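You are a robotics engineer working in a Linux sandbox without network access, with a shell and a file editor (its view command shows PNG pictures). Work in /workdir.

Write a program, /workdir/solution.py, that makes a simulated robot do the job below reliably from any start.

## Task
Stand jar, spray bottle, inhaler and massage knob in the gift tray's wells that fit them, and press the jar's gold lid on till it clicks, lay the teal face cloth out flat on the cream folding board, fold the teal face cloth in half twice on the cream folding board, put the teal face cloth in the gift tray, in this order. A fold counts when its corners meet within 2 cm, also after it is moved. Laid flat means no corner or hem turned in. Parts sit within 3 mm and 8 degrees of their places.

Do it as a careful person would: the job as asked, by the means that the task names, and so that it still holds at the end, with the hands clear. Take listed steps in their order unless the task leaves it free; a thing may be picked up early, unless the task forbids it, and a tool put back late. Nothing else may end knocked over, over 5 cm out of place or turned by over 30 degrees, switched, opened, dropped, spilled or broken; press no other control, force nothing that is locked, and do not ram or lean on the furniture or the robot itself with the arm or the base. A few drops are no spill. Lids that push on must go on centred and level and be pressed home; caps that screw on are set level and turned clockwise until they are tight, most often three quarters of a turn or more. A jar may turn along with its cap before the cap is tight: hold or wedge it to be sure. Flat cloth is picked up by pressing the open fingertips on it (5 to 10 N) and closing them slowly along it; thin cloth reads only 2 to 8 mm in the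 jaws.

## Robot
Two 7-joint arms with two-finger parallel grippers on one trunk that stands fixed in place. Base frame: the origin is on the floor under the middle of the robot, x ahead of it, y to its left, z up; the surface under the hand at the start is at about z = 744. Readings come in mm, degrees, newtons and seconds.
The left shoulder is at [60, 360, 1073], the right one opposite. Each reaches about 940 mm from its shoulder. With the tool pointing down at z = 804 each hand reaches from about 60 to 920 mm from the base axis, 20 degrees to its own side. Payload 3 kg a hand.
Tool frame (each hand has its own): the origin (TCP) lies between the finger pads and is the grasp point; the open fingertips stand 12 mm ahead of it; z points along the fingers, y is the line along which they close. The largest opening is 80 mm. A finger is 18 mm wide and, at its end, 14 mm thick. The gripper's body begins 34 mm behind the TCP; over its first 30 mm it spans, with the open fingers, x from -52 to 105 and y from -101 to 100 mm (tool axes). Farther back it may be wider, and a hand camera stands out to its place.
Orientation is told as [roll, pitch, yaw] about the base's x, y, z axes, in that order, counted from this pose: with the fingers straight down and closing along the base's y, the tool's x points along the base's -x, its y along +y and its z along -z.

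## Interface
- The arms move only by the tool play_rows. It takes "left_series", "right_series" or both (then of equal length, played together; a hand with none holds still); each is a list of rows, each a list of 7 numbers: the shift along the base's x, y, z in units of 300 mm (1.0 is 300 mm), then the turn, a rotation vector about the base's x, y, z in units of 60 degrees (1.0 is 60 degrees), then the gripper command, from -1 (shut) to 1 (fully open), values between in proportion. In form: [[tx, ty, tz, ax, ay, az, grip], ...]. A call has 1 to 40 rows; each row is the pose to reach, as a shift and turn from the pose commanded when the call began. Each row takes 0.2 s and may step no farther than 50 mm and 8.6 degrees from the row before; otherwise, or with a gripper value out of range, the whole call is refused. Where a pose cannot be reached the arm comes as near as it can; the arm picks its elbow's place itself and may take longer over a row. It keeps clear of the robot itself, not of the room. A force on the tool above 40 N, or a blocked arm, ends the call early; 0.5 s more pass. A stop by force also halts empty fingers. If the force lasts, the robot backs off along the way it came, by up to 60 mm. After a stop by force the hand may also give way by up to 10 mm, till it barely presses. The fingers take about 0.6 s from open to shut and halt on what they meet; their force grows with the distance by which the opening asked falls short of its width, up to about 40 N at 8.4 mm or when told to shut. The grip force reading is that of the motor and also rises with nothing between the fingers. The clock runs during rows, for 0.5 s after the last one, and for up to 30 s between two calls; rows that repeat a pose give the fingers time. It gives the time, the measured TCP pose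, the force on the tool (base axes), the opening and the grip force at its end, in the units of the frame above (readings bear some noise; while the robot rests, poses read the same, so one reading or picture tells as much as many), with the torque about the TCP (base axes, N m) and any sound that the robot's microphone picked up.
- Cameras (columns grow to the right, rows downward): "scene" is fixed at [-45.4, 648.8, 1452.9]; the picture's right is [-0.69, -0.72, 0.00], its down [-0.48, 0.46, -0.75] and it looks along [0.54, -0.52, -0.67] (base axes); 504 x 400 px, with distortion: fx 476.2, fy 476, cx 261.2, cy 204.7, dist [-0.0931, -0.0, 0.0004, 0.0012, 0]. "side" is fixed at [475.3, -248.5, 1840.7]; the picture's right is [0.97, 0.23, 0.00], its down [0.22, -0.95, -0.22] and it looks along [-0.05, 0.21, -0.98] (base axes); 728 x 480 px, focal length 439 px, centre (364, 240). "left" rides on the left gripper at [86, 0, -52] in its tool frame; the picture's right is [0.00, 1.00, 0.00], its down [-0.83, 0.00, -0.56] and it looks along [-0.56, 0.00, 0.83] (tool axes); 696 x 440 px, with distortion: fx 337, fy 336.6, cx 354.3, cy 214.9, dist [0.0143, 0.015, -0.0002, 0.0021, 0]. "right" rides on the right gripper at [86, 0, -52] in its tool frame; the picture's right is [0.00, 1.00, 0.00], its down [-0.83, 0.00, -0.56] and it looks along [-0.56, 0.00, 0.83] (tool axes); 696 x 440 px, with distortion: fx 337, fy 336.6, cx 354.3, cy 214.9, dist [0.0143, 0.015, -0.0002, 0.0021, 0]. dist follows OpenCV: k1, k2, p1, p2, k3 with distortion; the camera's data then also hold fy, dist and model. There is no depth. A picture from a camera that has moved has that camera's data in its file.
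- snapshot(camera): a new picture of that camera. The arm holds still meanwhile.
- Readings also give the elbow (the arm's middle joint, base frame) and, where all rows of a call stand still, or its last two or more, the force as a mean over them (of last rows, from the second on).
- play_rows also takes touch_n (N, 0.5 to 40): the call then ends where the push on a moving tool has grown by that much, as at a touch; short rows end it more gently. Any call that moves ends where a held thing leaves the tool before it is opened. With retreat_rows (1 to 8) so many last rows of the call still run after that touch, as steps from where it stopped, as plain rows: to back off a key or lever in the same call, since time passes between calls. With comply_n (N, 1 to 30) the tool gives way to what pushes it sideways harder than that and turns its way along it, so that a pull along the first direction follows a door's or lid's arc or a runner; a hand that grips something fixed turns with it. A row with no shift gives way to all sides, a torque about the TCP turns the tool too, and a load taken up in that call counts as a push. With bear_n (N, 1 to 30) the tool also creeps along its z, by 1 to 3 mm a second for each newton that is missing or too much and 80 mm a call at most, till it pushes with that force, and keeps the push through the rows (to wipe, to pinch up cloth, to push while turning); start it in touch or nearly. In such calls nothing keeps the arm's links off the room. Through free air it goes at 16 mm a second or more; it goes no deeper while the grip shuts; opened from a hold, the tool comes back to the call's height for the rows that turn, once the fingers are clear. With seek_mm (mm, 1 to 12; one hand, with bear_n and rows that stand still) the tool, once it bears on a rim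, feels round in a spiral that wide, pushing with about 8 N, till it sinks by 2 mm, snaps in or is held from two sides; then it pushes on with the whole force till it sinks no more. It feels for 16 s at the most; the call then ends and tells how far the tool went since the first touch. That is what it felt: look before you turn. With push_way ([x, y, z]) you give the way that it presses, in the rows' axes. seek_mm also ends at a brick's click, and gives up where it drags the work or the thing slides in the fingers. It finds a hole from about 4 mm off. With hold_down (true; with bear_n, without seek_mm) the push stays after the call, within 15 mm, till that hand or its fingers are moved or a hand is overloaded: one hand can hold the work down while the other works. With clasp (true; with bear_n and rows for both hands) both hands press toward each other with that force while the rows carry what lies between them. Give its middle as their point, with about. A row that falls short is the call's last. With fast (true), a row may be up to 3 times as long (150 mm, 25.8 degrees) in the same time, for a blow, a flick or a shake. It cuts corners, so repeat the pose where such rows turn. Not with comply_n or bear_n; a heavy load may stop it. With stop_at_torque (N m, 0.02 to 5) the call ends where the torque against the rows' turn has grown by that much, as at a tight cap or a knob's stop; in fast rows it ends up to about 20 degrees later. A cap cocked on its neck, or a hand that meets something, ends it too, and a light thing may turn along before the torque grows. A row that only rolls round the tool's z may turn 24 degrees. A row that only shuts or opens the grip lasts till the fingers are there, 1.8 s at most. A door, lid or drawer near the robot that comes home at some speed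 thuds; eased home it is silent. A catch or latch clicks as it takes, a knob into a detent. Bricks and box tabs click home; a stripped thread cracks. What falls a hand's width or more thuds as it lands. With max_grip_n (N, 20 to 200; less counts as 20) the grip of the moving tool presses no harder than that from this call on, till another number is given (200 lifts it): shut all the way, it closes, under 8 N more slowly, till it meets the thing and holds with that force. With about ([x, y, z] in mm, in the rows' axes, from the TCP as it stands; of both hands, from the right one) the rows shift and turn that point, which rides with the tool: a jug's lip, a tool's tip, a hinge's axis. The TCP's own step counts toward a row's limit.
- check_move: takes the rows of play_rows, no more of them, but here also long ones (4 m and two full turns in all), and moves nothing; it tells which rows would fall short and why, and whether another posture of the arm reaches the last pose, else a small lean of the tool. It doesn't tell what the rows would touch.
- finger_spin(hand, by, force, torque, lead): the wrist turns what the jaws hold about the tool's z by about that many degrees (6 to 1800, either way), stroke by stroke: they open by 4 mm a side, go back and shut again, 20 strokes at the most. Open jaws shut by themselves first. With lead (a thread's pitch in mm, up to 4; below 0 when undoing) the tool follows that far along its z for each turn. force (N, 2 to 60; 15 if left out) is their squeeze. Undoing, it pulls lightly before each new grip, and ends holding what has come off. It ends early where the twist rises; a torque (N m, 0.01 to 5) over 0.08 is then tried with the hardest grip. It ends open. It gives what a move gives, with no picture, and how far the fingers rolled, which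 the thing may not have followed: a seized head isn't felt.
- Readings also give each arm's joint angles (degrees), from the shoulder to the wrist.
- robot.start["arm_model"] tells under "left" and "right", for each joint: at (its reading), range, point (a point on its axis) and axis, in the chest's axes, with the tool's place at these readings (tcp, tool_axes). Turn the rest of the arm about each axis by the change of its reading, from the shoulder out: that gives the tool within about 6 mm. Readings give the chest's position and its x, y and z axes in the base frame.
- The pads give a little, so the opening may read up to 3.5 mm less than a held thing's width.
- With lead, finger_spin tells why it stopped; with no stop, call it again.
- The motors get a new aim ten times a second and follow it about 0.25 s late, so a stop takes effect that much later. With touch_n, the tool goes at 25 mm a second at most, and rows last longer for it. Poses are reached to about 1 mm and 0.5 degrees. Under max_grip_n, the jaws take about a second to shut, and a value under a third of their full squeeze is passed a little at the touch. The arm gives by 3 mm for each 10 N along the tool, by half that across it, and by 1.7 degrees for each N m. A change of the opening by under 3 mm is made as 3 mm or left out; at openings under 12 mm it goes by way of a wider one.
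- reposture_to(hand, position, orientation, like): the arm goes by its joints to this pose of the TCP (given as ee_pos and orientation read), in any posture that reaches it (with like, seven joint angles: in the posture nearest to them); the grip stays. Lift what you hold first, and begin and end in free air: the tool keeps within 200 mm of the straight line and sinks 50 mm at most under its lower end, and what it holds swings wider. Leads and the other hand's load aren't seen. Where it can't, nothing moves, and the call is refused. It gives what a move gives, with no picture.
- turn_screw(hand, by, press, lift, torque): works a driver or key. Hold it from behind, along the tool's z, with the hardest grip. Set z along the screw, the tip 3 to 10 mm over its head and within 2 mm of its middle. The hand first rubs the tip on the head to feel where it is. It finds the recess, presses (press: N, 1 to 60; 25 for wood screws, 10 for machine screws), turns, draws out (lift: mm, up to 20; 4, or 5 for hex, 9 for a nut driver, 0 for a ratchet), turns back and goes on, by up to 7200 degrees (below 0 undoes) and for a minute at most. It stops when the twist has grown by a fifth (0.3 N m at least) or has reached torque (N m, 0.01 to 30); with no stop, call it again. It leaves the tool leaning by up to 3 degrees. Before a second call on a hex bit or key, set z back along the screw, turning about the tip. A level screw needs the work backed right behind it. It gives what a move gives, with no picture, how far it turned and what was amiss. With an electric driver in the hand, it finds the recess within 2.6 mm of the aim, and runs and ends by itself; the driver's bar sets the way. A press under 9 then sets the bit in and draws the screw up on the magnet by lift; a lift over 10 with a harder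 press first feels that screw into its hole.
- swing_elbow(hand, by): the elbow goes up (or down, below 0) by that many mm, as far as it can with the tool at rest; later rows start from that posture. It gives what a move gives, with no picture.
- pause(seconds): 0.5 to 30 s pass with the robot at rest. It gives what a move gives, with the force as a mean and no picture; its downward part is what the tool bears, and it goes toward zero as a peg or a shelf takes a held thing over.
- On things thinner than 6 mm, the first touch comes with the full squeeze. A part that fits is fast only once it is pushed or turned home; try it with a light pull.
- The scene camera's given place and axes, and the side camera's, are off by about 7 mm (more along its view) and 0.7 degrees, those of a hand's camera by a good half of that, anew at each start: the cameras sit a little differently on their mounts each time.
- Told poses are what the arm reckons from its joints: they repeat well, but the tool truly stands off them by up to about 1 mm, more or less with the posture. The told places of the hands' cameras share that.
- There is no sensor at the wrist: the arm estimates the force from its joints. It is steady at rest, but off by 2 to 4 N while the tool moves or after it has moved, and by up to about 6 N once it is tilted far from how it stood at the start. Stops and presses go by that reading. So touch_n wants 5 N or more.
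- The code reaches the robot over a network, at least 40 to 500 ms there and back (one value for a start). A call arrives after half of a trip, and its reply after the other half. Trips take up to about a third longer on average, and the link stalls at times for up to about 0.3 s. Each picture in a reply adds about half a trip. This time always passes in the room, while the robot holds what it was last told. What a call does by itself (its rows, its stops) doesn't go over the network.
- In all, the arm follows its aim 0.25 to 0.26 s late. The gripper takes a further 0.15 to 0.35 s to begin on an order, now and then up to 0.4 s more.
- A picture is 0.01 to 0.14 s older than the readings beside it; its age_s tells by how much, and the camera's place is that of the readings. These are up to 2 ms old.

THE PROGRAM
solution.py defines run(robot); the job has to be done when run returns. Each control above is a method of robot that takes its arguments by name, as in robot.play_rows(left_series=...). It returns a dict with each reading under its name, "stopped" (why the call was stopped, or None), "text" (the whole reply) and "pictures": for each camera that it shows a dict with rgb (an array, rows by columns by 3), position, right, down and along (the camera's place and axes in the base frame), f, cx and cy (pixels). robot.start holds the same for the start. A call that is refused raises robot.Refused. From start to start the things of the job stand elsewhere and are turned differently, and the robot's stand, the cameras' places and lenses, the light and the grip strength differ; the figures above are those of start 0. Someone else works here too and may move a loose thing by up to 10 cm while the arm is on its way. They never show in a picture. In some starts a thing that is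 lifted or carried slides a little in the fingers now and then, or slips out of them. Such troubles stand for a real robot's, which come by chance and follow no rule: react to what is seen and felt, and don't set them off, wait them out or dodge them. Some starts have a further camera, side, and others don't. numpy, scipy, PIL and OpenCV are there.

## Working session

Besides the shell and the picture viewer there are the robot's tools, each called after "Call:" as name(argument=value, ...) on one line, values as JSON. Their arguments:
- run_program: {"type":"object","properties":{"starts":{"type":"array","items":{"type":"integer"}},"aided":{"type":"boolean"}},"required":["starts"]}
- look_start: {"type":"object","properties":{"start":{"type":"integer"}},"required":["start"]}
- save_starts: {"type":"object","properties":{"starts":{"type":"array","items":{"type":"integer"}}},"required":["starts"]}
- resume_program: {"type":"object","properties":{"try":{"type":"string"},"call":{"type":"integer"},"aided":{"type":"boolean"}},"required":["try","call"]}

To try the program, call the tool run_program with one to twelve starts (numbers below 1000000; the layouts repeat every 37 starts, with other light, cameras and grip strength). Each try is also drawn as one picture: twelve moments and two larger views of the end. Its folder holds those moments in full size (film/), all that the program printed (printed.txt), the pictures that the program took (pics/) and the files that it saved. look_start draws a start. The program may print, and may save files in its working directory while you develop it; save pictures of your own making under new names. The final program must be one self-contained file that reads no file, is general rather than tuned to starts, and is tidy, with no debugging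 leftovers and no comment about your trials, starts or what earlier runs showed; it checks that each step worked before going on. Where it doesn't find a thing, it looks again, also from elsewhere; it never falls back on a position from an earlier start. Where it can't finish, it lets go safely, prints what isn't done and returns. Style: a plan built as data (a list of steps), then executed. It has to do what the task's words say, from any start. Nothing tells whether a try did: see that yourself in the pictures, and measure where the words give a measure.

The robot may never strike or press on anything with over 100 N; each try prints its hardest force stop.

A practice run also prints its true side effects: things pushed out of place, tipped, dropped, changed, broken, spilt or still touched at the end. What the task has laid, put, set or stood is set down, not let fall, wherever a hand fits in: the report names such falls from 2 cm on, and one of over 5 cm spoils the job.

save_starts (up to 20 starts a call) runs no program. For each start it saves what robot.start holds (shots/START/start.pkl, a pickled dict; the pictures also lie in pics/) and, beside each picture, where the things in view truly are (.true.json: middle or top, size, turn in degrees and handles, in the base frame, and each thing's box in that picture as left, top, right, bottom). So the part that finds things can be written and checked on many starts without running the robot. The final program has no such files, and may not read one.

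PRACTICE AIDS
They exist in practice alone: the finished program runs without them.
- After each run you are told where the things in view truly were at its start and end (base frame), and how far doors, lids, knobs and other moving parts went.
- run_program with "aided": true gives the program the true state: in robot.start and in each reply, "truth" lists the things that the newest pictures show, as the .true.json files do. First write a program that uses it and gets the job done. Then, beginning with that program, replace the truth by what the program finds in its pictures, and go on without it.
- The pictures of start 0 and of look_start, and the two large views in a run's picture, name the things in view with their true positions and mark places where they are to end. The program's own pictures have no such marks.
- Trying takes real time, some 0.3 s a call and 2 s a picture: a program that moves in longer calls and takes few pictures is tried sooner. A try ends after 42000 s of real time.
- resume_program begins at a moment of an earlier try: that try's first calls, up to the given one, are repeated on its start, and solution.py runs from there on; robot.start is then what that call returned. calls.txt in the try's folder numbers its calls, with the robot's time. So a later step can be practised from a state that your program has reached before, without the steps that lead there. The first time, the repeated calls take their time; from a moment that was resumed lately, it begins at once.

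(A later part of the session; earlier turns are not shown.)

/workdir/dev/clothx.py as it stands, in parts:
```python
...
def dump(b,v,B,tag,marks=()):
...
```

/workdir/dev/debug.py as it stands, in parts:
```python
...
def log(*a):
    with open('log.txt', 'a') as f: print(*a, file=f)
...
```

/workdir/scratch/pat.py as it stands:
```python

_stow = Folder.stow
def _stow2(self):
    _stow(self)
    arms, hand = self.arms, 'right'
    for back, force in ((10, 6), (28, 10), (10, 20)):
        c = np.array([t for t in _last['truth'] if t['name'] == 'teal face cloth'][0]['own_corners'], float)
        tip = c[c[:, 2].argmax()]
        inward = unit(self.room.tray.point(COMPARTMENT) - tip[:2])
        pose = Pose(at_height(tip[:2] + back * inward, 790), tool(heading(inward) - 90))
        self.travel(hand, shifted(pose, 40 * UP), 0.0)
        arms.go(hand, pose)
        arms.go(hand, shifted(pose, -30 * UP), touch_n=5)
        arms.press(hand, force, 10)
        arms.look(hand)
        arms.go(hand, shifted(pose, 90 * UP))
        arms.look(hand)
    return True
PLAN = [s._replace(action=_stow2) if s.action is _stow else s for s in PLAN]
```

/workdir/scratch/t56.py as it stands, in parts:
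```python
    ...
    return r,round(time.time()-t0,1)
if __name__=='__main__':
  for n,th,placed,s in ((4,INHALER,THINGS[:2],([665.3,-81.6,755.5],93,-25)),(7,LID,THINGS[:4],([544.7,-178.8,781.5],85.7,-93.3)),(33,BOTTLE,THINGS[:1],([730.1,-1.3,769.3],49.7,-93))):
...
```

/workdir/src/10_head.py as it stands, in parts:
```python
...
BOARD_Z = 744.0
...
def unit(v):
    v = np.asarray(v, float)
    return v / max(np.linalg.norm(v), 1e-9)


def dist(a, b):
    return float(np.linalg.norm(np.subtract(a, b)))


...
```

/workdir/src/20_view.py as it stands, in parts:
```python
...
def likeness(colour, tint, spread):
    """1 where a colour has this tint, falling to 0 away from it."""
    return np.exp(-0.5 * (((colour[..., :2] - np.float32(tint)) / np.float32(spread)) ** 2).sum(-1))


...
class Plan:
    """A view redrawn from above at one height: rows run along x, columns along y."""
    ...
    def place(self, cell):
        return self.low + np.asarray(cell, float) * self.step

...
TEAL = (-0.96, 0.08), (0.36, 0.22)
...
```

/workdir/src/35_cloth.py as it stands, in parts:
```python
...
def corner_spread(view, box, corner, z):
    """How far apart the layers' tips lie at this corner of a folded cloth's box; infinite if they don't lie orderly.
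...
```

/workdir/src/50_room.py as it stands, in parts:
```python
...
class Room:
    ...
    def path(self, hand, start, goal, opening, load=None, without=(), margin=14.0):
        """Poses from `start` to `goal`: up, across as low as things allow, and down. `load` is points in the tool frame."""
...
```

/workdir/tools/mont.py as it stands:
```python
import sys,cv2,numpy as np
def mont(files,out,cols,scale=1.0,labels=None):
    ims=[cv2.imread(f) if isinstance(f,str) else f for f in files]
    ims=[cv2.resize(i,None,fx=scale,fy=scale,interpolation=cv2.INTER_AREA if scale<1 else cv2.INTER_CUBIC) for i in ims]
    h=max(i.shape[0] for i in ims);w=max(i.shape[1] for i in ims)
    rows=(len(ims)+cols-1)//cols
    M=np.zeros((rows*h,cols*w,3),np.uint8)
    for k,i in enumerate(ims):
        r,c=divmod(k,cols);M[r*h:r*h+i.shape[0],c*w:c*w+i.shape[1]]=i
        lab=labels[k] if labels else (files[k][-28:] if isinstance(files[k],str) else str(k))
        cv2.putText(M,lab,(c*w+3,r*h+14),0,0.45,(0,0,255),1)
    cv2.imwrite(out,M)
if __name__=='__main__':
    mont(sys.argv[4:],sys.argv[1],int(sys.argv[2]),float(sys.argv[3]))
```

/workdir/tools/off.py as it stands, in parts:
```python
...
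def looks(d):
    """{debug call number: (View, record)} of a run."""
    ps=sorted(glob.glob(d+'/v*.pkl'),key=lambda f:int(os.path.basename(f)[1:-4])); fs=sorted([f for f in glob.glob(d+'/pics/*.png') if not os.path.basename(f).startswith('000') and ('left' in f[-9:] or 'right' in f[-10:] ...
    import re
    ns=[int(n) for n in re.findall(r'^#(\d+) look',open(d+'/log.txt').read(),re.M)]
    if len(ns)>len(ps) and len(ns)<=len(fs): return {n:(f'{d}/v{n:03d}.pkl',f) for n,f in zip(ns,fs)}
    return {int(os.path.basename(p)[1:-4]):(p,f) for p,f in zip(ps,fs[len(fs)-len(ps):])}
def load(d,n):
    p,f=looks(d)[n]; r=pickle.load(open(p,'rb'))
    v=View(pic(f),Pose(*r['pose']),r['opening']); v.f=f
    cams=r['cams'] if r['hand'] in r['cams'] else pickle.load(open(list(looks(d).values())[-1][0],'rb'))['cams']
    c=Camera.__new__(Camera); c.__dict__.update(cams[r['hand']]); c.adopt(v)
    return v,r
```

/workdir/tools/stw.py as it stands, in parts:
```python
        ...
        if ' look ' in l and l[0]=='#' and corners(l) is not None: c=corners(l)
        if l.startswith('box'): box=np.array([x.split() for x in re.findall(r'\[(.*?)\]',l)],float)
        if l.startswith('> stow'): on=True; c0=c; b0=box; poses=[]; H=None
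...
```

```bash
cd /workdir; cat dev/carry.py | cut -c1-220; cat dev/pat.py | cut -c1-200
```

```text
# carry experiments, resumed from a folded state; the variant comes from a queue
import json as _json, glob as _glob, os as _os
def _corners():
    c = [t for t in _last['truth'] if t['name'] == 'teal face cloth']
    return np.array(c[0]['own_corners']) if c else None
def _carry(self, v, home):
    arms = self.arms; box = self.cloth.box((1, 0)); side = self.side
    ahead = unit(box[1] - box[0]); aside = side * across(ahead); middle = box.mean(0)
    halves = dist(box[0], box[1]) / 2, dist(box[1], box[2]) / 2
    out, along, half = {'spine': (-aside, ahead, halves[1]), 'near': (-ahead, aside, halves[0]), 'free': (aside, ahead, halves[1]),
        'diag': (unit(-aside - ahead), unit(ahead - aside), math.hypot(*halves) - 5)}[v['where']]
    bite = Bite(v.get('opening', 56.0), v.get('depth', 24), v.get('roll', 12), 0, v.get('lead', 34), 8, v.get('laying', 0))
    pinch = Pinch(middle + half * out + v.get('off', 0) * along, -out); off = v.get('off', 0) * along
    change = -heading(ahead) + v.get('turn', 0); S = spin(change)
    ways = [(at_height(middle + s * out + off, BOARD_Z + up), 0) for s, up in v.get('lift', ((30, 100), (0, 220)))]
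    ways += [(at_height(home + S @ (s * out + off), BOARD_Z + up), change)
             for s, up in v.get('land', ((-85, 220), (-85, 160), (-55, 120), (0, 85), (30, 58))) + ((half - bite.lead, v.get('height', 36)),)]
    mode = v.get('mode')
    if mode:
        tray = self.room.tray; home = tray.point(COMPARTMENT); way = max((direction(tray.yaw), -direction(tray.yaw)), key=lambda w: -w[1])
        change = wrap(heading(way) - heading(out)); S = spin(change); H = v.get('tow', 65); v['n'] = 0
        if mode == 'tow':
            a, d = middle - 40 * out, home - v.get('straight', 150) * way; k = dist(a, d) / 3
            b, c = a + k * out, d - k * way; ways = []
            for t in np.linspace(0, 1, 9):
                r = (1 - t) ** 3 * a + 3 * t * (1 - t) ** 2 * b + 3 * t * t * (1 - t) * c + t ** 3 * d
                tang = unit((1 - t) ** 2 * (b - a) + 2 * t * (1 - t) * (c - b) + t * t * (d - c)); turned = wrap(heading(tang) - heading(out))
                ways.append((at_height(r + 85 * tang + spin(turned) @ off, BOARD_Z + (H if t else 40)), turned))
            land = ((15, H),)
        else:
            ways = ways[:2]; land = v['land']
        ways += [(at_height(home + S @ (s * out + off), BOARD_Z + up), change) for s, up in land + ((half - bite.lead, v.get('height', 36)),)]
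    plan = min((self.handling({hand: pinch}, {hand: ways}, bite) for hand in HANDS), key=first)
    if plan.cost == math.inf: print('no plan'); return False
    (hand, path), = plan.paths.items()
    before = _corners(); log('> stow')
    self.park(OTHER[hand]); self.follow(hand, shifted(path[0], 60 * UP), bite.opening)
    arms.go(hand, shifted(path[0], 22 * UP)); arms.go(hand, shifted(path[0], -6 * UP), touch_n=5)
    here = arms.pose(hand)
    arms.play({hand: [(shifted(here, at_height(-out * v.get('scoop', 0) * (1 - share), 0)), bite.opening * share) for share in (1, 1, 1, 0.7, 0.4, 0, 0)]}, bear_n=v.get('bear', 6))
    w = arms.width(hand)
    log('SHOT closed', _calls[0] + 1); arms.robot.snapshot(camera=hand); c1 = _corners()
    if mode == 'tow': arms.go(hand, *path[1:], step=v.get('step', 20.0))
    else: arms.go(hand, *path[1:5], step=24.0); arms.play({hand: [(path[4], 0.0)] * 4}); arms.go(hand, *path[5:], step=24.0)
    log('SHOT held', _calls[0] + 1); arms.robot.snapshot(camera=hand); c2 = _corners()
    arms.play({hand: [(arms.pose(hand), v.get('release', 56.0))]})
    log('SHOT open', _calls[0] + 1); arms.robot.snapshot(camera=hand)
    arms.go(hand, shifted(arms.pose(hand), 90 * UP), step=30.0)
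    box = self.see_box(home); after = _corners()
    if v.get('turn'): v['n'] = 0
    o = np.argsort(before[:, 2])
    def rel(c, S):
        if c is None: return '-'
        d = (c[o, :2] - c[o[0], :2]) @ S
        return f"sp{max(dist(a[:2], b[:2]) for a, b in itertools.combinations(c, 2)):.0f} u{np.round(d[1:] @ aside).astype(int).tolist()} v{np.round(d[1:] @ ahead).astype(int).tolist()}".replace(' ', '').replace('u', ' u
    text = f"{hand[0]} w{w} {rel(before, np.eye(2))} | closed {rel(c1, np.eye(2))} | held {rel(c2, S)} | end {rel(after, S)} z{(after[o, 2] - 744).astype(int).tolist()} landed {S.T @ (box.mean(0) - home) @ out:.0f},{S.T 
    log('RES', text); open('/workdir/scratch/carry.txt', 'a').write(f"{_os.path.basename(_os.getcwd())} {v} {text}\n")
    return has_sides(box, QUARTER)
def run(robot):
    s = robot.start; found = None
    for f in sorted(_glob.glob('/workdir/runs/030_*/v*.pkl')):
        r = _pickle.load(open(f, 'rb'))
        if r['tray'] and dist(r['pose'][0], s[r['hand'] + '_ee_pos']) < 1.0 and abs(r['clock'] - s['clock']) < 1: found = r; break
    queue = _json.load(open('/workdir/scratch/queue.json')); v = queue.pop(0); _json.dump(queue, open('/workdir/scratch/queue.json', 'w'))
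    v = {k: tuple(map(tuple, x)) if isinstance(x, list) else x for k, x in v.items()}
    try:
        self = Folder(_Robot(robot))
        for h, c in found['cams'].items():
            self.arms.cameras[h] = Camera.__new__(Camera); self.arms.cameras[h].__dict__.update(c)
        self.room = Room(found['board']); self.room.tray = Tray(*found['tray'])
        self.arms.opening = {h: s[h + '_width'] for h in HANDS}
        self.side = found['extra']['side']
        self.note_cloth(self.arms.look(found['hand'])); home = self.see_box(None).mean(0)
        for _ in range(v.get('n', 2)):
            if not _carry(self, v, home) or not v.get('n', 2): break
    except BaseException: log(_tb.format_exc()); print(_tb.format_exc()[-300:])

_f2, _st = Folder.fold_again, Folder.stow
def _pats(self):
    box = self.cloth.box((1, 0)); k = self.corner; tip = box[k]
    out = np.array([unit(tip - box[k - 1]), unit(tip - box[(k + 1) % 4])])
    (edge, inward), = _last['plan'].pinches.values()
    j = np.abs(out @ (_last['plan'].paths and list(_last['plan'].paths.values())[0][-1].R[:2, 1])).argmax()
    log('meas before')
    self.pat(tip - 20 * out[j] - 40 * out[1 - j]); self.spread_at(box, k); log('meas pat arch')
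    self.pat(tip - 20 * out[j] - 20 * out[1 - j]); self.spread_at(box, k); log('meas pat corner')
    self.pat(tip - 50 * out[j] - 50 * out[1 - j], 12 * out.sum(0) * .7); self.spread_at(box, k); log('meas stroke')
    self.see_cloth()
_handle = Folder.handle
def _handle2(self, plan, **k): _last['plan'] = plan; return _handle(self, plan, **k)
Folder.handle = _handle2
def _f2b(self): _f2(self); _pats(self); return True
def _stb(self): _st(self); _pats(self); return True
PLAN = [s._replace(action={_f2: _f2b, _st: _stb}.get(s.action, s.action)) for s in PLAN]
```

```bash
cd /workdir; cut -c1-330 scratch/carry.txt | awk '{k=$1; if(k!=p) print; p=k}' | sed 's/| closed.*| end/| end/'; ls runs/042_start38/pics | sed -n 1,60p | tr '\n' ' '
```

```text
031_start24 {'where': 'spine'} l w13.5 sp11 u[6,8,-1] v[-4,-7,-9] | end sp19 u[14,19,6] v[4,-1,3] z[3, 3, 19, 27] landed 15 box 155x162
032_start24 {'where': 'spine', 'land': ((-140, 220), (-140, 160), (-110, 115), (-60, 75), (-10, 45), (20, 36))} l w13.8 sp11 u[6,8,-1] v[-4,-7,-9] | end sp16 u[5,12,-2] v[-5,-11,-6] z[5, 9, 20, 26] landed 11 box 156x159
034_start24 {'where': 'free', 'laying': 6} l w10.9 sp11 u[6,8,-1] v[-4,-7,-9] | end sp15 u[12,15,8] v[4,3,5] z[3, 5, 15, 22] landed 5 box 159x157
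035_start24 {'where': 'diag', 'n': 3, 'depth': 26, 'lead': 36, 'lift': ((40, 120), (0, 260)), 'land': ((-130, 260), (-130, 215), (-100, 160), (-45, 105), (10, 65), (45, 45))} l w10.9 sp11 u[6,8,-1] v[-4,-7,-9] | end sp65 u[25,37,20] v[-48,-54,-43] z[11, 6
036_start24 {'where': 'spine', 'n': 3, 'off': 25, 'laying': 5, 'land': ((-140, 220), (-140, 160), (-110, 115), (-60, 75), (-10, 45), (20, 36))} l w14.0 sp11 u[6,8,-1] v[-4,-7,-9] | end sp20 u[8,15,2] v[-5,-13,-9] z[6, 8, 19, 25] landed 5 box 155x158
037_start24 {'where': 'near', 'turn': -90, 'land': ((-140, 220), (-140, 160), (-110, 115), (-60, 75), (-10, 45), (20, 36)), 'n': 0} l w12.7 sp11 u[6,8,-1] v[-4,-7,-9] | end sp28 u[6,1,-8] v[-27,-3,-3] z[10, 20, 17, 24] landed 15 box 160x150
038_start24 {'where': 'spine', 'n': 3, 'off': 8, 'laying': 0, 'height': 26, 'lift': ((60, 90), (40, 215)), 'land': ((-110, 215), (-110, 165), (-75, 120), (-25, 80), (15, 45))} l w12.5 sp11 u[6,8,-1] v[-4,-7,-9] | end sp25 u[15,23,9] v[-3,-11,-5] z[5, 5, 16,
039_start18 {'where': 'spine', 'mode': 'tow', 'lead': 40, 'laying': 3, 'n': 0} l w12.7 sp14 u[5,8,-6] v[0,-2,1] | end sp19 u[0,3,-13] v[3,1,10] z[3, 8, 14, 27] landed 4,-3 yaw -1 box 156x156
040_start18 {'where': 'spine', 'mode': 'over', 'lead': 40, 'laying': 3, 'land': ((-260, 215), (-260, 175), (-170, 120), (-100, 85), (15, 62)), 'n': 0} l w13.3 sp14 u[5,8,-6] v[0,-2,1] | end sp20 u[1,3,-14] v[2,0,9] z[3, 9, 14, 27] landed 6,1 yaw -1 box 157x158
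000_left.json 000_left.png 000_right.json 000_right.png 000_scene.json 000_scene.png 000_side.json 000_side.png 002_left.json 002_left.png 003_right.json 003_right.png 007_right.json 007_right.png 010_right.json 010_right.png 014_left.json 014_left.png 017_left.json 017_left.png 020_left.json 020_left.png 022_left.json 022_left.png 025_left.json 025_left.png 040_left.json 040_left.png 043_left.json 043_left.png 046_right.json 046_right.png 065_left.json 065_left.png 068_left.json 068_left.png 070_right.json 070_right.png 088_left.json 088_left.png 091_left.json 091_left.png 093_right.json 093_right.png 110_left.json 110_left.png 113_left.json 113_left.png 115_right.json 115_right.png 129_left.json 129_left.png 133_right.json 133_right.png 136_left.json 136_left.png 138_left.json 138_left.png 149_left.json 149_left.png 
```

```bash
cd /workdir; cat tools/pics.py | head -30; python3 - <<'EOF'
import cv2,glob,numpy as np
sets=[(38,125),(59,163),(52,156),(44,237),(64,151),(40,105),(52,142),(28,137)]
ims=[]
for s,n in sets:
    d=f'/workdir/runs/042_start{s}'
    # picture numbers follow calls.txt
    fs=sorted(glob.glob(d+'/pics/*.png')); L=[l for l in open(d+'/log.txt') if l.startswith('#') and ' look ' in l]
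    k=[int(l.split()[0][1:]) for l in L].index(n); f=[f for f in fs if '/000_' not in f][k]
    im=cv2.imread(f)[130:440,190:520]; im=cv2.resize(im,None,fx=1.3,fy=1.3,interpolation=cv2.INTER_CUBIC)
    cv2.putText(im,f'{s} {n}',(5,20),0,0.7,(0,0,255),2); ims.append(im)
cv2.imwrite('/workdir/scratch/m.png',np.vstack([np.hstack(ims[:4]),np.hstack(ims[4:])]))
EOF
```

```text
"""pics.py run COLS SCALE n... [crop x0,y0,x1,y1] : montage of hand looks"""
import sys; sys.path.insert(0,'/workdir/tools')
from off import *
d='/workdir/runs/'+sys.argv[1]; cols=int(sys.argv[2]); sc=float(sys.argv[3]); L=looks(d); a=sys.argv[4:]; crop=None
if 'crop' in a: crop=[int(k) for k in a[-1].split(',')]; a=a[:-2]
ims=[cv2.imread(L[int(n)][1]) for n in a]
if crop: ims=[i[crop[1]:crop[3],crop[0]:crop[2]] for i in ims]
mont(ims,'/workdir/scratch/m.png',cols,sc,a)
```

View /workdir/scratch/m.png

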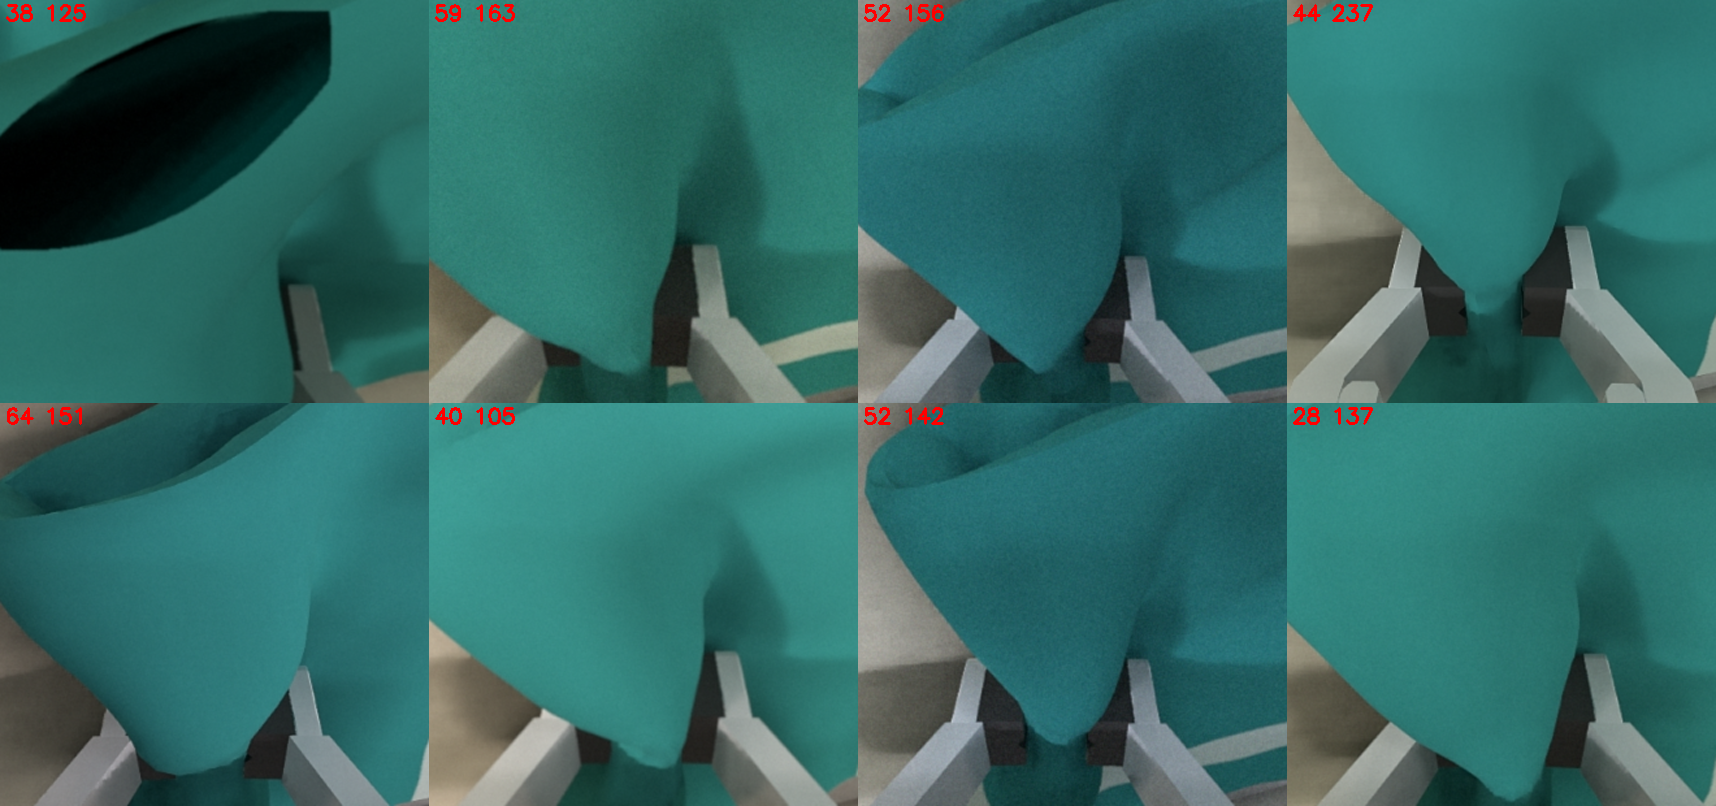

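```bash
cd /workdir; cat tools/cl.py; python3 tools/cl.py $(ls runs | grep 042_) | cut -c1-260
```

```text
"""cl.py runs...: cloth event summary"""
import sys,re,ast,numpy as np,itertools
def corners(l):
    m=re.search(r'\((\[\[.*\]\]), ([\d.]+), ([\d.]+)\)',l)
    return (np.array(ast.literal_eval(m.group(1))),float(m.group(2))) if m else None
def spread(c,two):
    d=lambda i,j:np.linalg.norm(c[i,:2]-c[j,:2])
    if two: return min(((d(0,1),d(2,3)),(d(0,3),d(1,2))),key=max)
    return (max(d(i,j) for i,j in itertools.combinations(range(4),2)),)
for r in sys.argv[1:]:
    out=[];c=None;t=0;ms=[];nh=0;step=None;box=None;miss=0;call=0
    for l in open(f'/workdir/runs/{r}/log.txt'):
        m=re.match(r'#(\d+) \[([\d.]+)',l)
        if m: t=float(m.group(2)); call=int(m.group(1))
        if ' look ' in l and l[0]=='#': c=corners(l) or c
        if l.startswith('close look'): ms.append(l.split()[-1].split('.')[0])
        if l.startswith('box'): box=[round(float(x)) for x in l.split()[-3:-1]]
        if l.startswith('inside'): ms.append('in' if 'True' in l else 'OUT')
        if l.startswith('< handle'): nh+=1; miss+='False' in l
        m=re.match(r'> (lay_flat|fold_once|fold_again|stow)\b',l)
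        if m:
            if step: out.append(f'{step}!{nh}')
            step=m.group(1); nh=0; ms=[]; box=None; miss=0
        m=re.match(r'< (lay_flat|fold_once|fold_again|stow) (\w+)',l)
        if m:
            ok='+' if m.group(2)=='True' else '-'
            if step=='lay_flat': out.append(f'\n  flat{nh}({miss}m)@{t:.0f}#{call}')
            else: out.append(f"{dict(fold_once='F1',fold_again='F2',stow='ST')[step]}{ok}{'m'*miss} T{'/'.join(str(round(x)) for x in spread(c[0],step=='fold_once'))} M{'/'.join(ms)} {box}")
            step=None
        if l.startswith('EXC') or l.startswith('REFUSED'): out.append(l[:60].strip())
    print(r,' '.join(out).replace(', ',','))
042_start21 
  flat3(0m)@163#66 F1+ T8/11 M8/6 [149,309] F2+ T9 M9 [154,156]
042_start28 
  flat2(0m)@133#59 F1+ T7/11 M15/4 [150,307] F2+ T13 M6 [157,156] 
  flat5(0m)@670#276 F1+ T6/10 M7/4 [150,307]
042_start38 
  flat4(0m)@251#83 F1+ T11/12 M17/5 [150,308] F2+ T16 M12 [163,154] 
  flat3(0m)@582#196 F1- T10/13 M20 [152,308] F2+ T17 M8 [162,154]
042_start40 
  flat3(0m)@176#65 F1- T12/16 M25 [153,309] F2+ T19 M9 [156,154]
042_start44 
  flat8(5m)@367#139 F1+ T10/7 M15/5 [153,308] F2+ T13 M7 [153,158]
042_start48 
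  flat5(1m)@239#97 F1+ T6/13 M4/17 [152,308] F2+ T12 M8 [166,156]
042_start49 
  flat3(0m)@188#68 F1- T6/14 M24 [151,306] F2+ T14 M9 [156,155] 
  flat5(0m)@747#285
042_start52 
  flat5(2m)@225#100 F1+ T10/7 M15/4 [150,309] F2+ T8 M10 [156,154]
042_start53 
  flat4(0m)@231#83 F1+ T6/9 M7/5 [151,306] F2+ T9 M8 [154,157]
042_start59 
  flat6(1m)@307#121 F1+ T14/9 M17/9 [150,310] F2+ T10 M13 [159,153] 
  flat6(0m)@732#285
042_start63 
  flat3(0m)@175#65 F1- T8/30 M34 [161,312] F2-m T34 M82 [155,157]
042_start64 REFUSED reposture_to it found no way there; nothing moved REFUSED reposture_to it found no way there; nothing moved 
  flat6(2m)@266#108 F1+ T11/4 M15/5 [151,306] F2+ T9 M4 [154,154]
```

```bash
cd /workdir; sed -n 40,80p tools/off.py; cat > scratch/t81.py <<'EOF'
import sys; sys.path.insert(0,'/workdir/tools')
from off import *
import ast
def cases(pat=('041_*','042_*')):
    out=[]
    for d in sorted(sum((glob.glob('/workdir/runs/'+p) for p in pat),[])):
        L=looks(d); step=None; k=0
        for l in open(d+'/log.txt'):
            m=re.match(r'> (fold_once|fold_again|stow)\b',l)
            if m: step=m.group(1)
            m=re.match(r'#(\d+) look',l)
            if m: n=int(m.group(1))
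            if l.startswith('box'): box=np.array([x.split() for x in re.findall(r'\[(.*?)\]',l)],float)
            m=re.match(r'> corners_meet .*\]\] (\d)',l) or re.match(r'.*\]\] (\d)( \d)?$',l)
            if m: k=int(m.group(1))
            if l.startswith('close look'): out.append((d,n,step,box,k,float(l.split()[-1])))
    return out
if __name__=='__main__':
  for d,n,step,box,k,M in cases():
    v=load(d,n); r=pickle.load(open(f'{d}/v{n:03d}.pkl','rb')); c=np.array([t for t in r['truth'] if t['name']=='teal face cloth'][0]['own_corners'])
    c=c[np.linalg.norm(c[:,:2]-box[k],axis=1)<80]; c=c[np.argsort(c[:,2])]
    got=[]; builtins.log=lambda *a: got.extend(a[1:])
    M2=corner_spread(v,box,k,BOARD_Z+14); tip=box[k]
    out=np.array([unit(tip-box[3-k]),unit(box[1]-box[0])])
    f=lambda p:((p[:2]-tip)@out.T).round().astype(int).tolist()
    print(d[14:].replace('_start','.'),n,step[-4:],k,'T',round(max([dist(a[:2],b[:2]) for a,b in itertools.combinations(c,2)] or [0])),'M',round(M2) if M2<999 else M2,'true',*[str(f(p)+[int(p[2]-744)]).replace(' ','') for p in c],'| est',*[str(f(p)).replace(' ','') for p in got[1:]])
EOF
python3 scratch/t81.py > scratch/t81.txt 2>&1; grep once scratch/t81.txt | awk '$6<22 && $8>12' | cut -c1-150
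```

```text
    T=truth(n); B=np.array(T['cream folding board']['top'][:2]); r=Room(B); t=T['brown gift tray']; r.tray=Tray(np.array(t['centre'][:2]),t['yaw'])
    for k,th in NAMES.items(): r.stances[th]=upright([*T[k]['centre'][:2],740])
    return r
def looks(d):
    """{debug call number: (View, record)} of a run."""
    ps=sorted(glob.glob(d+'/v*.pkl'),key=lambda f:int(os.path.basename(f)[1:-4])); fs=sorted([f for f in glob.glob(d+'/pics/*.png') if not os.path.basename(f).startswith('000') and ('left' in f[-9:] or 'right' in f[-10:])],key=lambda f:int(os.path.basename(f).split('_')[0]))
    import re
    ns=[int(n) for n in re.findall(r'^#(\d+) look',open(d+'/log.txt').read(),re.M)]
    if len(ns)>len(ps) and len(ns)<=len(fs): return {n:(f'{d}/v{n:03d}.pkl',f) for n,f in zip(ns,fs)}
    return {int(os.path.basename(p)[1:-4]):(p,f) for p,f in zip(ps,fs[len(fs)-len(ps):])}
def load(d,n):
    p,f=looks(d)[n]; r=pickle.load(open(p,'rb'))
    v=View(pic(f),Pose(*r['pose']),r['opening']); v.f=f
    cams=r['cams'] if r['hand'] in r['cams'] else pickle.load(open(list(looks(d).values())[-1][0],'rb'))['cams']
    c=Camera.__new__(Camera); c.__dict__.update(cams[r['hand']]); c.adopt(v)
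    return v,r
```

```bash
cd /workdir; sed -i 's/v=load(d,n); r=pickle.load(open(f.{d}\/v{n:03d}.pkl.,.rb.));/v,r=load(d,n);/' scratch/t81.py; python3 scratch/t81.py > scratch/t81.txt 2>&1; tail -3 scratch/t81.txt | cut -c1-200; grep once scratch/t81.txt | awk '$8>14' | cut -c1-150; echo; grep -v once scratch/t81.txt | cut -c1-160 | sort -k3,3 -s
```

```text
042.64 130 once 1 T 11 M 16 true [-2,-8,9] [-14,-6,20] | est [-12,-4] [-16,-4] [-4,-13]
042.64 132 once 2 T 4 M 5 true [-5,-3,3] [-1,-5,13] | est [-1,-11] [-4,-9] [-5,-7]
042.64 145 gain 2 T 9 M 5 true [-8,-4,3] [-2,-6,7] [0,-6,15] [-3,-12,23] | est [-6,-10] [-4,-7] [-5,-6]
041.28 244 once 1 T 13 M 17 true [0,-7,4] [-13,-7,21] | est [-12,-7] [-17,-5] [-2,-14]
041.38 333 once 1 T 11 M 16 true [-3,-7,8] [-14,-8,19] | est [-19,-5] [-19,-7] [-6,-14]
041.38 444 once 1 T 12 M 15 true [0,-7,4] [-11,-11,22] | est [-10,-7] [-15,-6] [-3,-15]
041.40 537 once 2 T 14 M 18 true [2,-10,3] [-12,-8,22] | est [-10,-7] [-1,-16] [-16,-5]
041.44 188 once 1 T 13 M 19 true [0,-10,6] [-14,-7,22] | est [-17,-5] [-18,-6] [-3,-17]
041.44 298 once 1 T 12 M 18 true [-4,-7,3] [-16,-8,23] | est [-20,-2] [-20,-5] [-6,-13]
041.48 218 once 2 T 10 M 15 true [0,-11,6] [-9,-8,16] | est [-9,-9] [-2,-19] [-13,-8]
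041.49 207 once 1 T 15 M 22 true [1,-9,5] [-14,-8,22] | est [-14,-4] [-19,-4] [-2,-18]
041.49 281 once 1 T 16 M 25 true [0,-16,8] [-13,-6,21] | est [-17,-4] [-18,-4] [-2,-23]
041.49 417 once 1 T 16 M 24 true [1,-18,6] [-10,-7,20] | est [-10,-7] [-15,-6] [-3,-26]
041.49 530 once 1 T 10 M 17 true [0,-11,9] [-10,-8,21] | est [-11,-6] [-15,-6] [-3,-17]
041.52 308 once 1 T 13 M 20 true [-3,-15,5] [-12,-7,21] | est [-12,-8] [-16,-6] [-5,-22]
041.52 437 once 1 T 12 M 16 true [-4,-6,12] [-16,-7,21] | est [-20,-2] [-8,-9] [-6,-10]
041.53 217 once 1 T 10 M 16 true [0,-9,4] [-10,-8,22] | est [-9,-6] [-13,-5] [-2,-16]
041.53 501 once 1 T 13 M 15 true [-1,-9,10] [-12,-3,17] | est [-11,-5] [-15,-3] [-3,-13]
041.59 280 once 1 T 10 M 16 true [1,-9,8] [-8,-5,18] | est [-9,-5] [-14,-5] [-3,-16]
041.63 207 once 1 T 18 M 25 true [1,-18,3] [-11,-5,17] | est [-16,-4] [-16,-5] [-2,-24]
041.63 365 once 1 T 28 M 32 true [0,-25,9] [-18,-3,12] | est [-17,-8] [-22,-6] [-3,-32]
041.63 478 once 2 T 10 M 17 true [-5,-8,4] [-14,-4,17] | est [-18,-3] [-6,-16] [-18,-5]
041.64 358 once 1 T 10 M 17 true [-1,-10,4] [-9,-5,19] | est [-8,-4] [-12,-4] [-2,-17]
042.28 79 once 1 T 11 M 15 true [1,-6,4] [-10,-6,20] | est [-10,-6] [-15,-5] [-1,-13]
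042.38 103 once 1 T 12 M 17 true [0,-9,3] [-12,-7,18] | est [-12,-7] [-16,-6] [-2,-16]
042.38 216 once 1 T 13 M 21 true [1,-15,4] [-11,-9,20] | est [-11,-7] [-15,-7] [-2,-23]
042.40 85 once 1 T 16 M 26 true [0,-16,9] [-13,-6,21] | est [-13,-5] [-18,-3] [-2,-23]
042.44 159 once 1 T 10 M 15 true [-1,-9,11] [-10,-5,18] | est [-11,-7] [-15,-5] [-3,-15]
042.48 120 once 2 T 13 M 17 true [0,-11,8] [-12,-7,16] | est [-10,-8] [-2,-16] [-16,-6]
042.49 87 once 1 T 14 M 24 true [3,-17,3] [-9,-9,19] | est [-14,-4] [-15,-6] [-1,-25]
042.52 120 once 1 T 10 M 16 true [-5,-4,3] [-15,-4,22] | est [-19,0] [-20,-1] [-8,-11]
042.59 141 once 1 T 14 M 17 true [-1,-5,8] [-15,-5,17] | est [-19,-3] [-6,-10] [-5,-12]
042.63 84 once 1 T 30 M 35 true [1,-27,8] [-17,-3,15] | est [-17,-8] [-22,-6] [-2,-34]
042.64 130 once 1 T 11 M 16 true [-2,-8,9] [-14,-6,20] | est [-12,-4] [-16,-4] [-4,-13]

041.21 282 gain 2 T 8 M 8 true [-9,-6,3] [-6,-7,13] [-2,-10,20] [-10,-10,24] | est [-12,-10] [-4,-10] [-6,-9]
041.28 262 gain 2 T 19 M 15 true [-8,-17,3] [0,-22,9] [-3,-10,9] [-13,-8,23] | est [-13,-9] [-6,-15] [-18,-5]
041.28 462 gain 2 T 21 M 57 true [-4,-19,3] [-1,-22,16] [-7,-14,17] [-17,-9,23] | est [-45,-58] [-4,-25] [-22,-5]
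041.28 568 gain 2 T 18 M 15 true [-7,-18,4] [0,-22,10] [-1,-11,14] [-12,-8,19] | est [-14,-8] [-4,-14] [-17,-7]
041.38 351 gain 2 T 15 M 48 true [-8,-28,8] [-6,-18,10] [-5,-33,11] | est [-46,-53] [-9,-21] [-11,-20]
041.38 462 gain 2 T 18 M 17 true [-9,-21,5] [-3,-24,11] [-8,-13,13] [-17,-13,28] | est [-21,-7] [-11,-15] [-24,-5]
041.40 246 gain 1 T 11 M 6 true [-11,-11,5] [-4,-16,13] [-1,-15,23] [-8,-17,27] | est [-9,-13] [-5,-10] [-3,-12]
041.40 391 gain 1 T 7 M 3 true [-6,-18,3] [0,-20,11] [-2,-19,20] [-7,-22,27] | est [-7,-18] [-6,-16] [-3,-18]
041.44 314 gain 2 T 11 M 13 true [-6,-6,5] [1,-14,15] [-2,-9,20] [-8,-16,31] | est [-17,-10] [-4,-10] [-6,-7]
041.48 232 gain 1 T 11 M 9 true [-13,-19,3] [-9,-20,10] [-3,-14,20] [-13,-17,27] | est [-13,-14] [-7,-11] [-5,-13]
041.48 417 gain 1 T 14 M 10 true [-17,-22,3] [-11,-23,9] [-6,-13,18] [-11,-14,25] | est [-12,-12] [-16,-7] [-8,-13]
041.52 456 gain 2 T 10 M 15 true [-5,-7,9] [1,-16,14] [-3,-11,19] [-6,-15,25] | est [-13,-9] [-2,-18] [-7,-9]
041.53 232 gain 2 T 13 M 10 true [-10,-4,3] [-6,-3,8] [-1,-8,14] [-13,-13,26] | est [-14,-11] [-4,-10] [-7,-8]
041.53 516 gain 2 T 11 M 5 true [-12,-3,5] [-5,-6,13] [-2,-8,21] [-7,-13,26] | est [-8,-12] [-4,-10] [-6,-7]
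041.59 296 gain 2 T 14 M 8 true [-14,-3,3] [-6,-3,11] [-1,-9,17] [-9,-16,23] | est [-11,-13] [-4,-11] [-11,-6]
041.63 491 gain 1 T 8 M 11 true [-7,-8,4] [-4,-4,11] [-1,-7,16] [-8,-11,24] | est [-14,-5] [-5,-6] [-4,-8]
041.64 219 gain 2 T 11 M 16 true [-4,-11,7] [-3,-8,13] [0,-15,19] [-11,-12,26] | est [-16,-7] [-3,-15] [-7,-10]
041.64 384 gain 2 T 18 M 13 true [-11,0,3] [-6,-1,13] [1,-12,18] [-14,-17,26] | est [-14,-16] [-2,-11] [-10,-3]
042.21 103 gain 2 T 9 M 10 true [-10,-7,3] [-2,-12,9] [-2,-10,21] [-8,-8,24] | est [-10,-7] [-4,-10] [-12,-5]
042.28 95 gain 2 T 13 M 7 true [-12,-10,4] [-5,-11,9] [-1,-16,15] [-9,-20,27] | est [-10,-18] [-4,-18] [-8,-15]
042.38 119 gain 2 T 16 M 12 true [-7,-16,3] [1,-23,12] [-11,-23,18] [-13,-30,27] | est [-14,-25] [-2,-26] [-3,-25]
042.38 230 gain 2 T 17 M 9 true [-7,-11,3] [2,-15,10] [-8,-17,16] [-10,-28,25] | est [-11,-23] [-2,-20] [-4,-18]
042.40 99 gain 2 T 19 M 10 true [-12,-2,5] [-4,-9,9] [-5,-9,16] [-6,-20,22] | est [-7,-18] [-7,-12] [-10,-9]
042.44 175 gain 2 T 13 M 7 true [-14,-2,5] [-7,-4,12] [-2,-8,17] [-9,-12,23] | est [-10,-11] [-4,-10] [-6,-7]
042.48 134 gain 1 T 12 M 8 true [-11,-22,4] [-4,-22,11] [-1,-15,17] [-10,-20,22] | est [-12,-16] [-6,-14] [-4,-16]
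042.49 100 gain 2 T 14 M 9 true [-7,-8,7] [-2,-9,13] [-2,-13,19] [-8,-21,24] | est [-12,-18] [-4,-14] [-6,-11]
042.52 136 gain 2 T 8 M 11 true [-4,-9,3] [0,-13,13] [-2,-9,20] [-8,-10,26] | est [-14,-5] [-4,-9] [-6,-8]
042.53 117 gain 2 T 9 M 9 true [-10,-5,3] [-6,-6,14] [-2,-10,20] [-11,-8,25] | est [-13,-7] [-4,-10] [-6,-8]
042.59 157 gain 2 T 10 M 13 true [-6,-12,8] [2,-19,11] [-2,-14,17] [-6,-16,25] | est [-11,-12] [-2,-22] [-7,-14]
042.63 108 gain 2 T 34 M 81 true [-11,-5,3] [-1,-5,10] [-5,-7,21] [-11,-37,27] | est [-59,-69] [-2,-11] [-7,-6]
042.64 145 gain 2 T 9 M 5 true [-8,-4,3] [-2,-6,7] [0,-6,15] [-3,-12,23] | est [-6,-10] [-4,-7] [-5,-6]
041.21 306 stow 2 T 14 M 13 true [-11,1,3] [-8,-4,13] [-2,-10,19] [-14,-5,22] | est [-15,-5] [-4,-12] [-14,-3]
041.28 284 stow 2 T 30 M 19 true [1,-34,3] [-3,-19,8] [1,-31,9] [-17,-11,21] | est [-17,-13] [-5,-22] [-20,-12]
041.40 267 stow 1 T 20 M 20 true [0,-13,4] [-14,-16,12] [-10,-17,21] [-20,-17,27] | est [-21,-17] [-2,-14] [-1,-16]
041.40 412 stow 1 T 29 M 27 true [-3,-36,4] [-3,-28,11] [-11,-21,18] [-23,-15,24] | est [-23,-18] [-26,-16] [-4,-31]
041.44 336 stow 2 T 17 M 7 true [-7,-8,4] [-1,-23,13] [-3,-18,18] [-9,-25,28] | est [-12,-20] [-5,-20] [-6,-17]
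041.48 254 stow 1 T 42 M 42 true [2,-22,3] [-16,-5,9] [-14,1,18] [-28,8,23] | est [-27,4] [-31,5] [-1,-24]
041.52 478 stow 2 T 14 M 14 true [-7,-16,9] [0,-28,11] [-2,-28,17] [-6,-24,22] | est [-9,-19] [-2,-32] [-9,-20]
041.53 251 stow 2 T 24 M 23 true [0,-5,4] [-12,-10,9] [-9,-11,16] [-24,-7,25] | est [-25,-5] [-3,-12] [-4,-10]
041.53 535 stow 2 T 18 M 15 true [-2,0,5] [-16,-6,13] [-9,-10,20] [-18,-8,24] | est [-20,-8] [-5,-5] [-6,-4]
041.59 318 stow 2 T 24 M 12 true [2,-32,3] [-7,-15,10] [-4,-20,16] [-17,-17,20] | est [-17,-18] [-5,-21] [-9,-18]
041.63 516 stow 1 T 7 M 11 true [-3,-11,5] [-4,-7,11] [-1,-9,17] [-8,-11,23] | est [-14,-10] [-6,-10] [-4,-12]
041.64 242 stow 2 T 19 M 24 true [1,-17,6] [-6,-7,11] [0,-19,18] [-15,-7,24] | est [-21,-4] [-2,-20] [-11,-9]
041.64 407 stow 2 T 18 M 17 true [-11,-3,3] [-9,-2,13] [1,-15,17] [-13,-13,25] | est [-15,-13] [-3,-17] [-14,-4]
```

```bash
cd /workdir; cat > scratch/t82.py <<'EOF'
import sys; sys.path.insert(0,'/workdir/scratch')
from t81 import *
data=[]
for d,n,step,box,k,M in cases(sys.argv[1:] or ('041_*','042_*')):
    v,r=load(d,n); c=np.array([t for t in r['truth'] if t['name']=='teal face cloth'][0]['own_corners'])
    c=c[np.linalg.norm(c[:,:2]-box[k],axis=1)<80]; c=c[np.argsort(c[:,2])]
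    got=[]; builtins.log=lambda *a: got.extend(a[1:])
    corner_spread(v,box,k,BOARD_Z+14); tip=box[k]
    out=np.array([unit(tip-box[3-k]),unit(box[1]-box[0])])
    plan=Plan(v,tip-150,tip+150,BOARD_Z+14,0.75)
    near=(np.abs((tip-plan.grid)@out.T-45)<60).all(-1)
    teal=ndimage.binary_opening((likeness(plan.colour,*TEAL)>0.3)&plan.seen,iterations=2)
    edge=teal&near&~ndimage.binary_erosion(teal)
    if len(c)<2 or not got: continue
    data.append(dict(name=f'{d[14:]}:{n}',step=step,c=np.c_[(c[:,:2]-tip)@out.T,c[:,2]-744],top=(got[1]-tip)@out.T,pts=(plan.grid[edge]-tip)@out.T,cam=np.r_[(v.place[:2]-tip)@out.T,v.place[2]-744]))
pickle.dump(data,open('/workdir/scratch/tips.pkl','wb'))
EOF
python3 scratch/t82.py; cat > scratch/t83.py <<'EOF'
import pickle,numpy as np,itertools,sys
np.set_printoptions(precision=1,suppress=True,linewidth=200)
D=pickle.load(open('/workdir/scratch/tips.pkl','rb'))
sp=lambda P:max(np.linalg.norm(a[:2]-b[:2]) for a,b in itertools.combinations(P,2))
D=[d for d in D if np.linalg.norm(d['top']-d['c'][-1,:2])<25]
for s in ('fold_once','fold_again','stow'):
    e=np.array([d['top']-d['c'][-1,:2] for d in D if d['step']==s]); print(s,len(e),'top err mean',e.mean(0),'sd',e.std(0),'cam',np.mean([d['cam'] for d in D if d['step']==s],0))
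def M(d,angles,r,inset,dt):
    tips=[d['top']+dt]
    for a in angles:
        w=np.array([np.cos(np.radians(a)),np.sin(np.radians(a))]); tips.append(d['pts'][(d['pts']@w).argmax()]+r*(1-w)-inset)
    return sp(tips)
res=[]
for angles,r,inset,dt in itertools.product(((25,65),(20,70),(15,75),(20,65),(15,65),(30,60),(20,45,70)),(0,4,7,10,13),(0,2,4,6),((0,0),(1,-2),(0,-2))):
    e=np.array([M(d,angles,r,inset,dt)-sp(d['c']) for d in D]); big=np.array([sp(d['c'])>12 for d in D])
    res.append((e[big].std(),e[big].mean(),e.std(),e.mean(),angles,r,inset,dt))
for x in sorted(res)[:12]: print(np.array(x[:4]),x[4:])
print([ (np.array(x[:4])) for x in res if x[4:]==((25,65),0,2,(0,0))])
b=sorted(res)[0][4:]
for s in ('fold_once','fold_again','stow'): print(s,sorted((round(sp(d['c'])),round(M(d,*b))) for d in D if d['step']==s and max(sp(d['c']),M(d,*b))>11))
EOF
python3 scratch/t83.py
```

```text
fold_once 70 top err mean [-1.  0.] sd [2.6 3. ] cam [   0.6 -115.8  224.7]
fold_again 28 top err mean [-2.5  3.1] sd [2.3 2. ] cam [  -2.1 -114.2  223.1]
stow 13 top err mean [-1.8  0.4] sd [2.1 2.7] cam [ -7.8 -58.  223.9]
[ 3.4 -0.8  3.4  0.9] ((15, 75), 7, 0, (1, -2))
[ 3.5 -0.1  3.5  1.4] ((15, 75), 7, 0, (0, -2))
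[ 3.5 -2.1  3.4 -0.6] ((15, 75), 7, 2, (1, -2))
[ 3.5 -3.9  4.2 -1.7] ((15, 75), 10, 4, (1, -2))
[ 3.5 -1.6  3.4 -0.3] ((15, 75), 7, 2, (0, -2))
[ 3.5 -4.8  4.3 -2.5] ((15, 75), 10, 6, (1, -2))
[3.6 0.4 3.1 1.1] ((15, 75), 4, 0, (0, -2))
[ 3.6 -0.4  3.3  1. ] ((15, 65), 7, 0, (1, -2))
[ 3.6 -0.1  3.   0.8] ((15, 75), 4, 0, (1, -2))
[ 3.6 -2.5  4.1 -0.2] ((15, 75), 10, 2, (1, -2))
[ 3.6 -3.4  4.  -1.3] ((15, 75), 10, 4, (0, -2))
[3.6 0.1 3.4 1.5] ((15, 65), 7, 0, (0, -2))
[array([5.8, 0. , 4.6, 0.3])]
fold_once [(4, 11), (4, 11), (5, 12), (6, 11), (10, 13), (10, 13), (10, 16), (11, 7), (11, 8), (11, 9), (11, 10), (11, 11), (11, 13), (11, 15), (12, 8), (12, 11), (12, 12), (12, 15), (12, 15), (13, 9), (13, 10), (13, 11), (13, 13), (13, 14), (13, 16), (14, 11), (14, 16), (14, 18), (15, 6), (15, 15), (16, 17), (16, 19), (16, 19), (18, 19), (28, 25), (30, 28)]
fold_again [(8, 12), (8, 13), (8, 15), (9, 12), (9, 13), (10, 14), (11, 12), (11, 13), (11, 14), (11, 15), (11, 18), (12, 14), (13, 12), (13, 13), (13, 16), (14, 9), (14, 14), (14, 16), (16, 17), (17, 16), (18, 11), (18, 19), (18, 23), (19, 14), (19, 20)]
stow [(7, 15), (14, 9), (14, 13), (17, 13), (18, 15), (18, 21), (19, 21), (20, 24), (24, 20), (24, 23), (29, 24), (30, 23), (42, 35)]
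```

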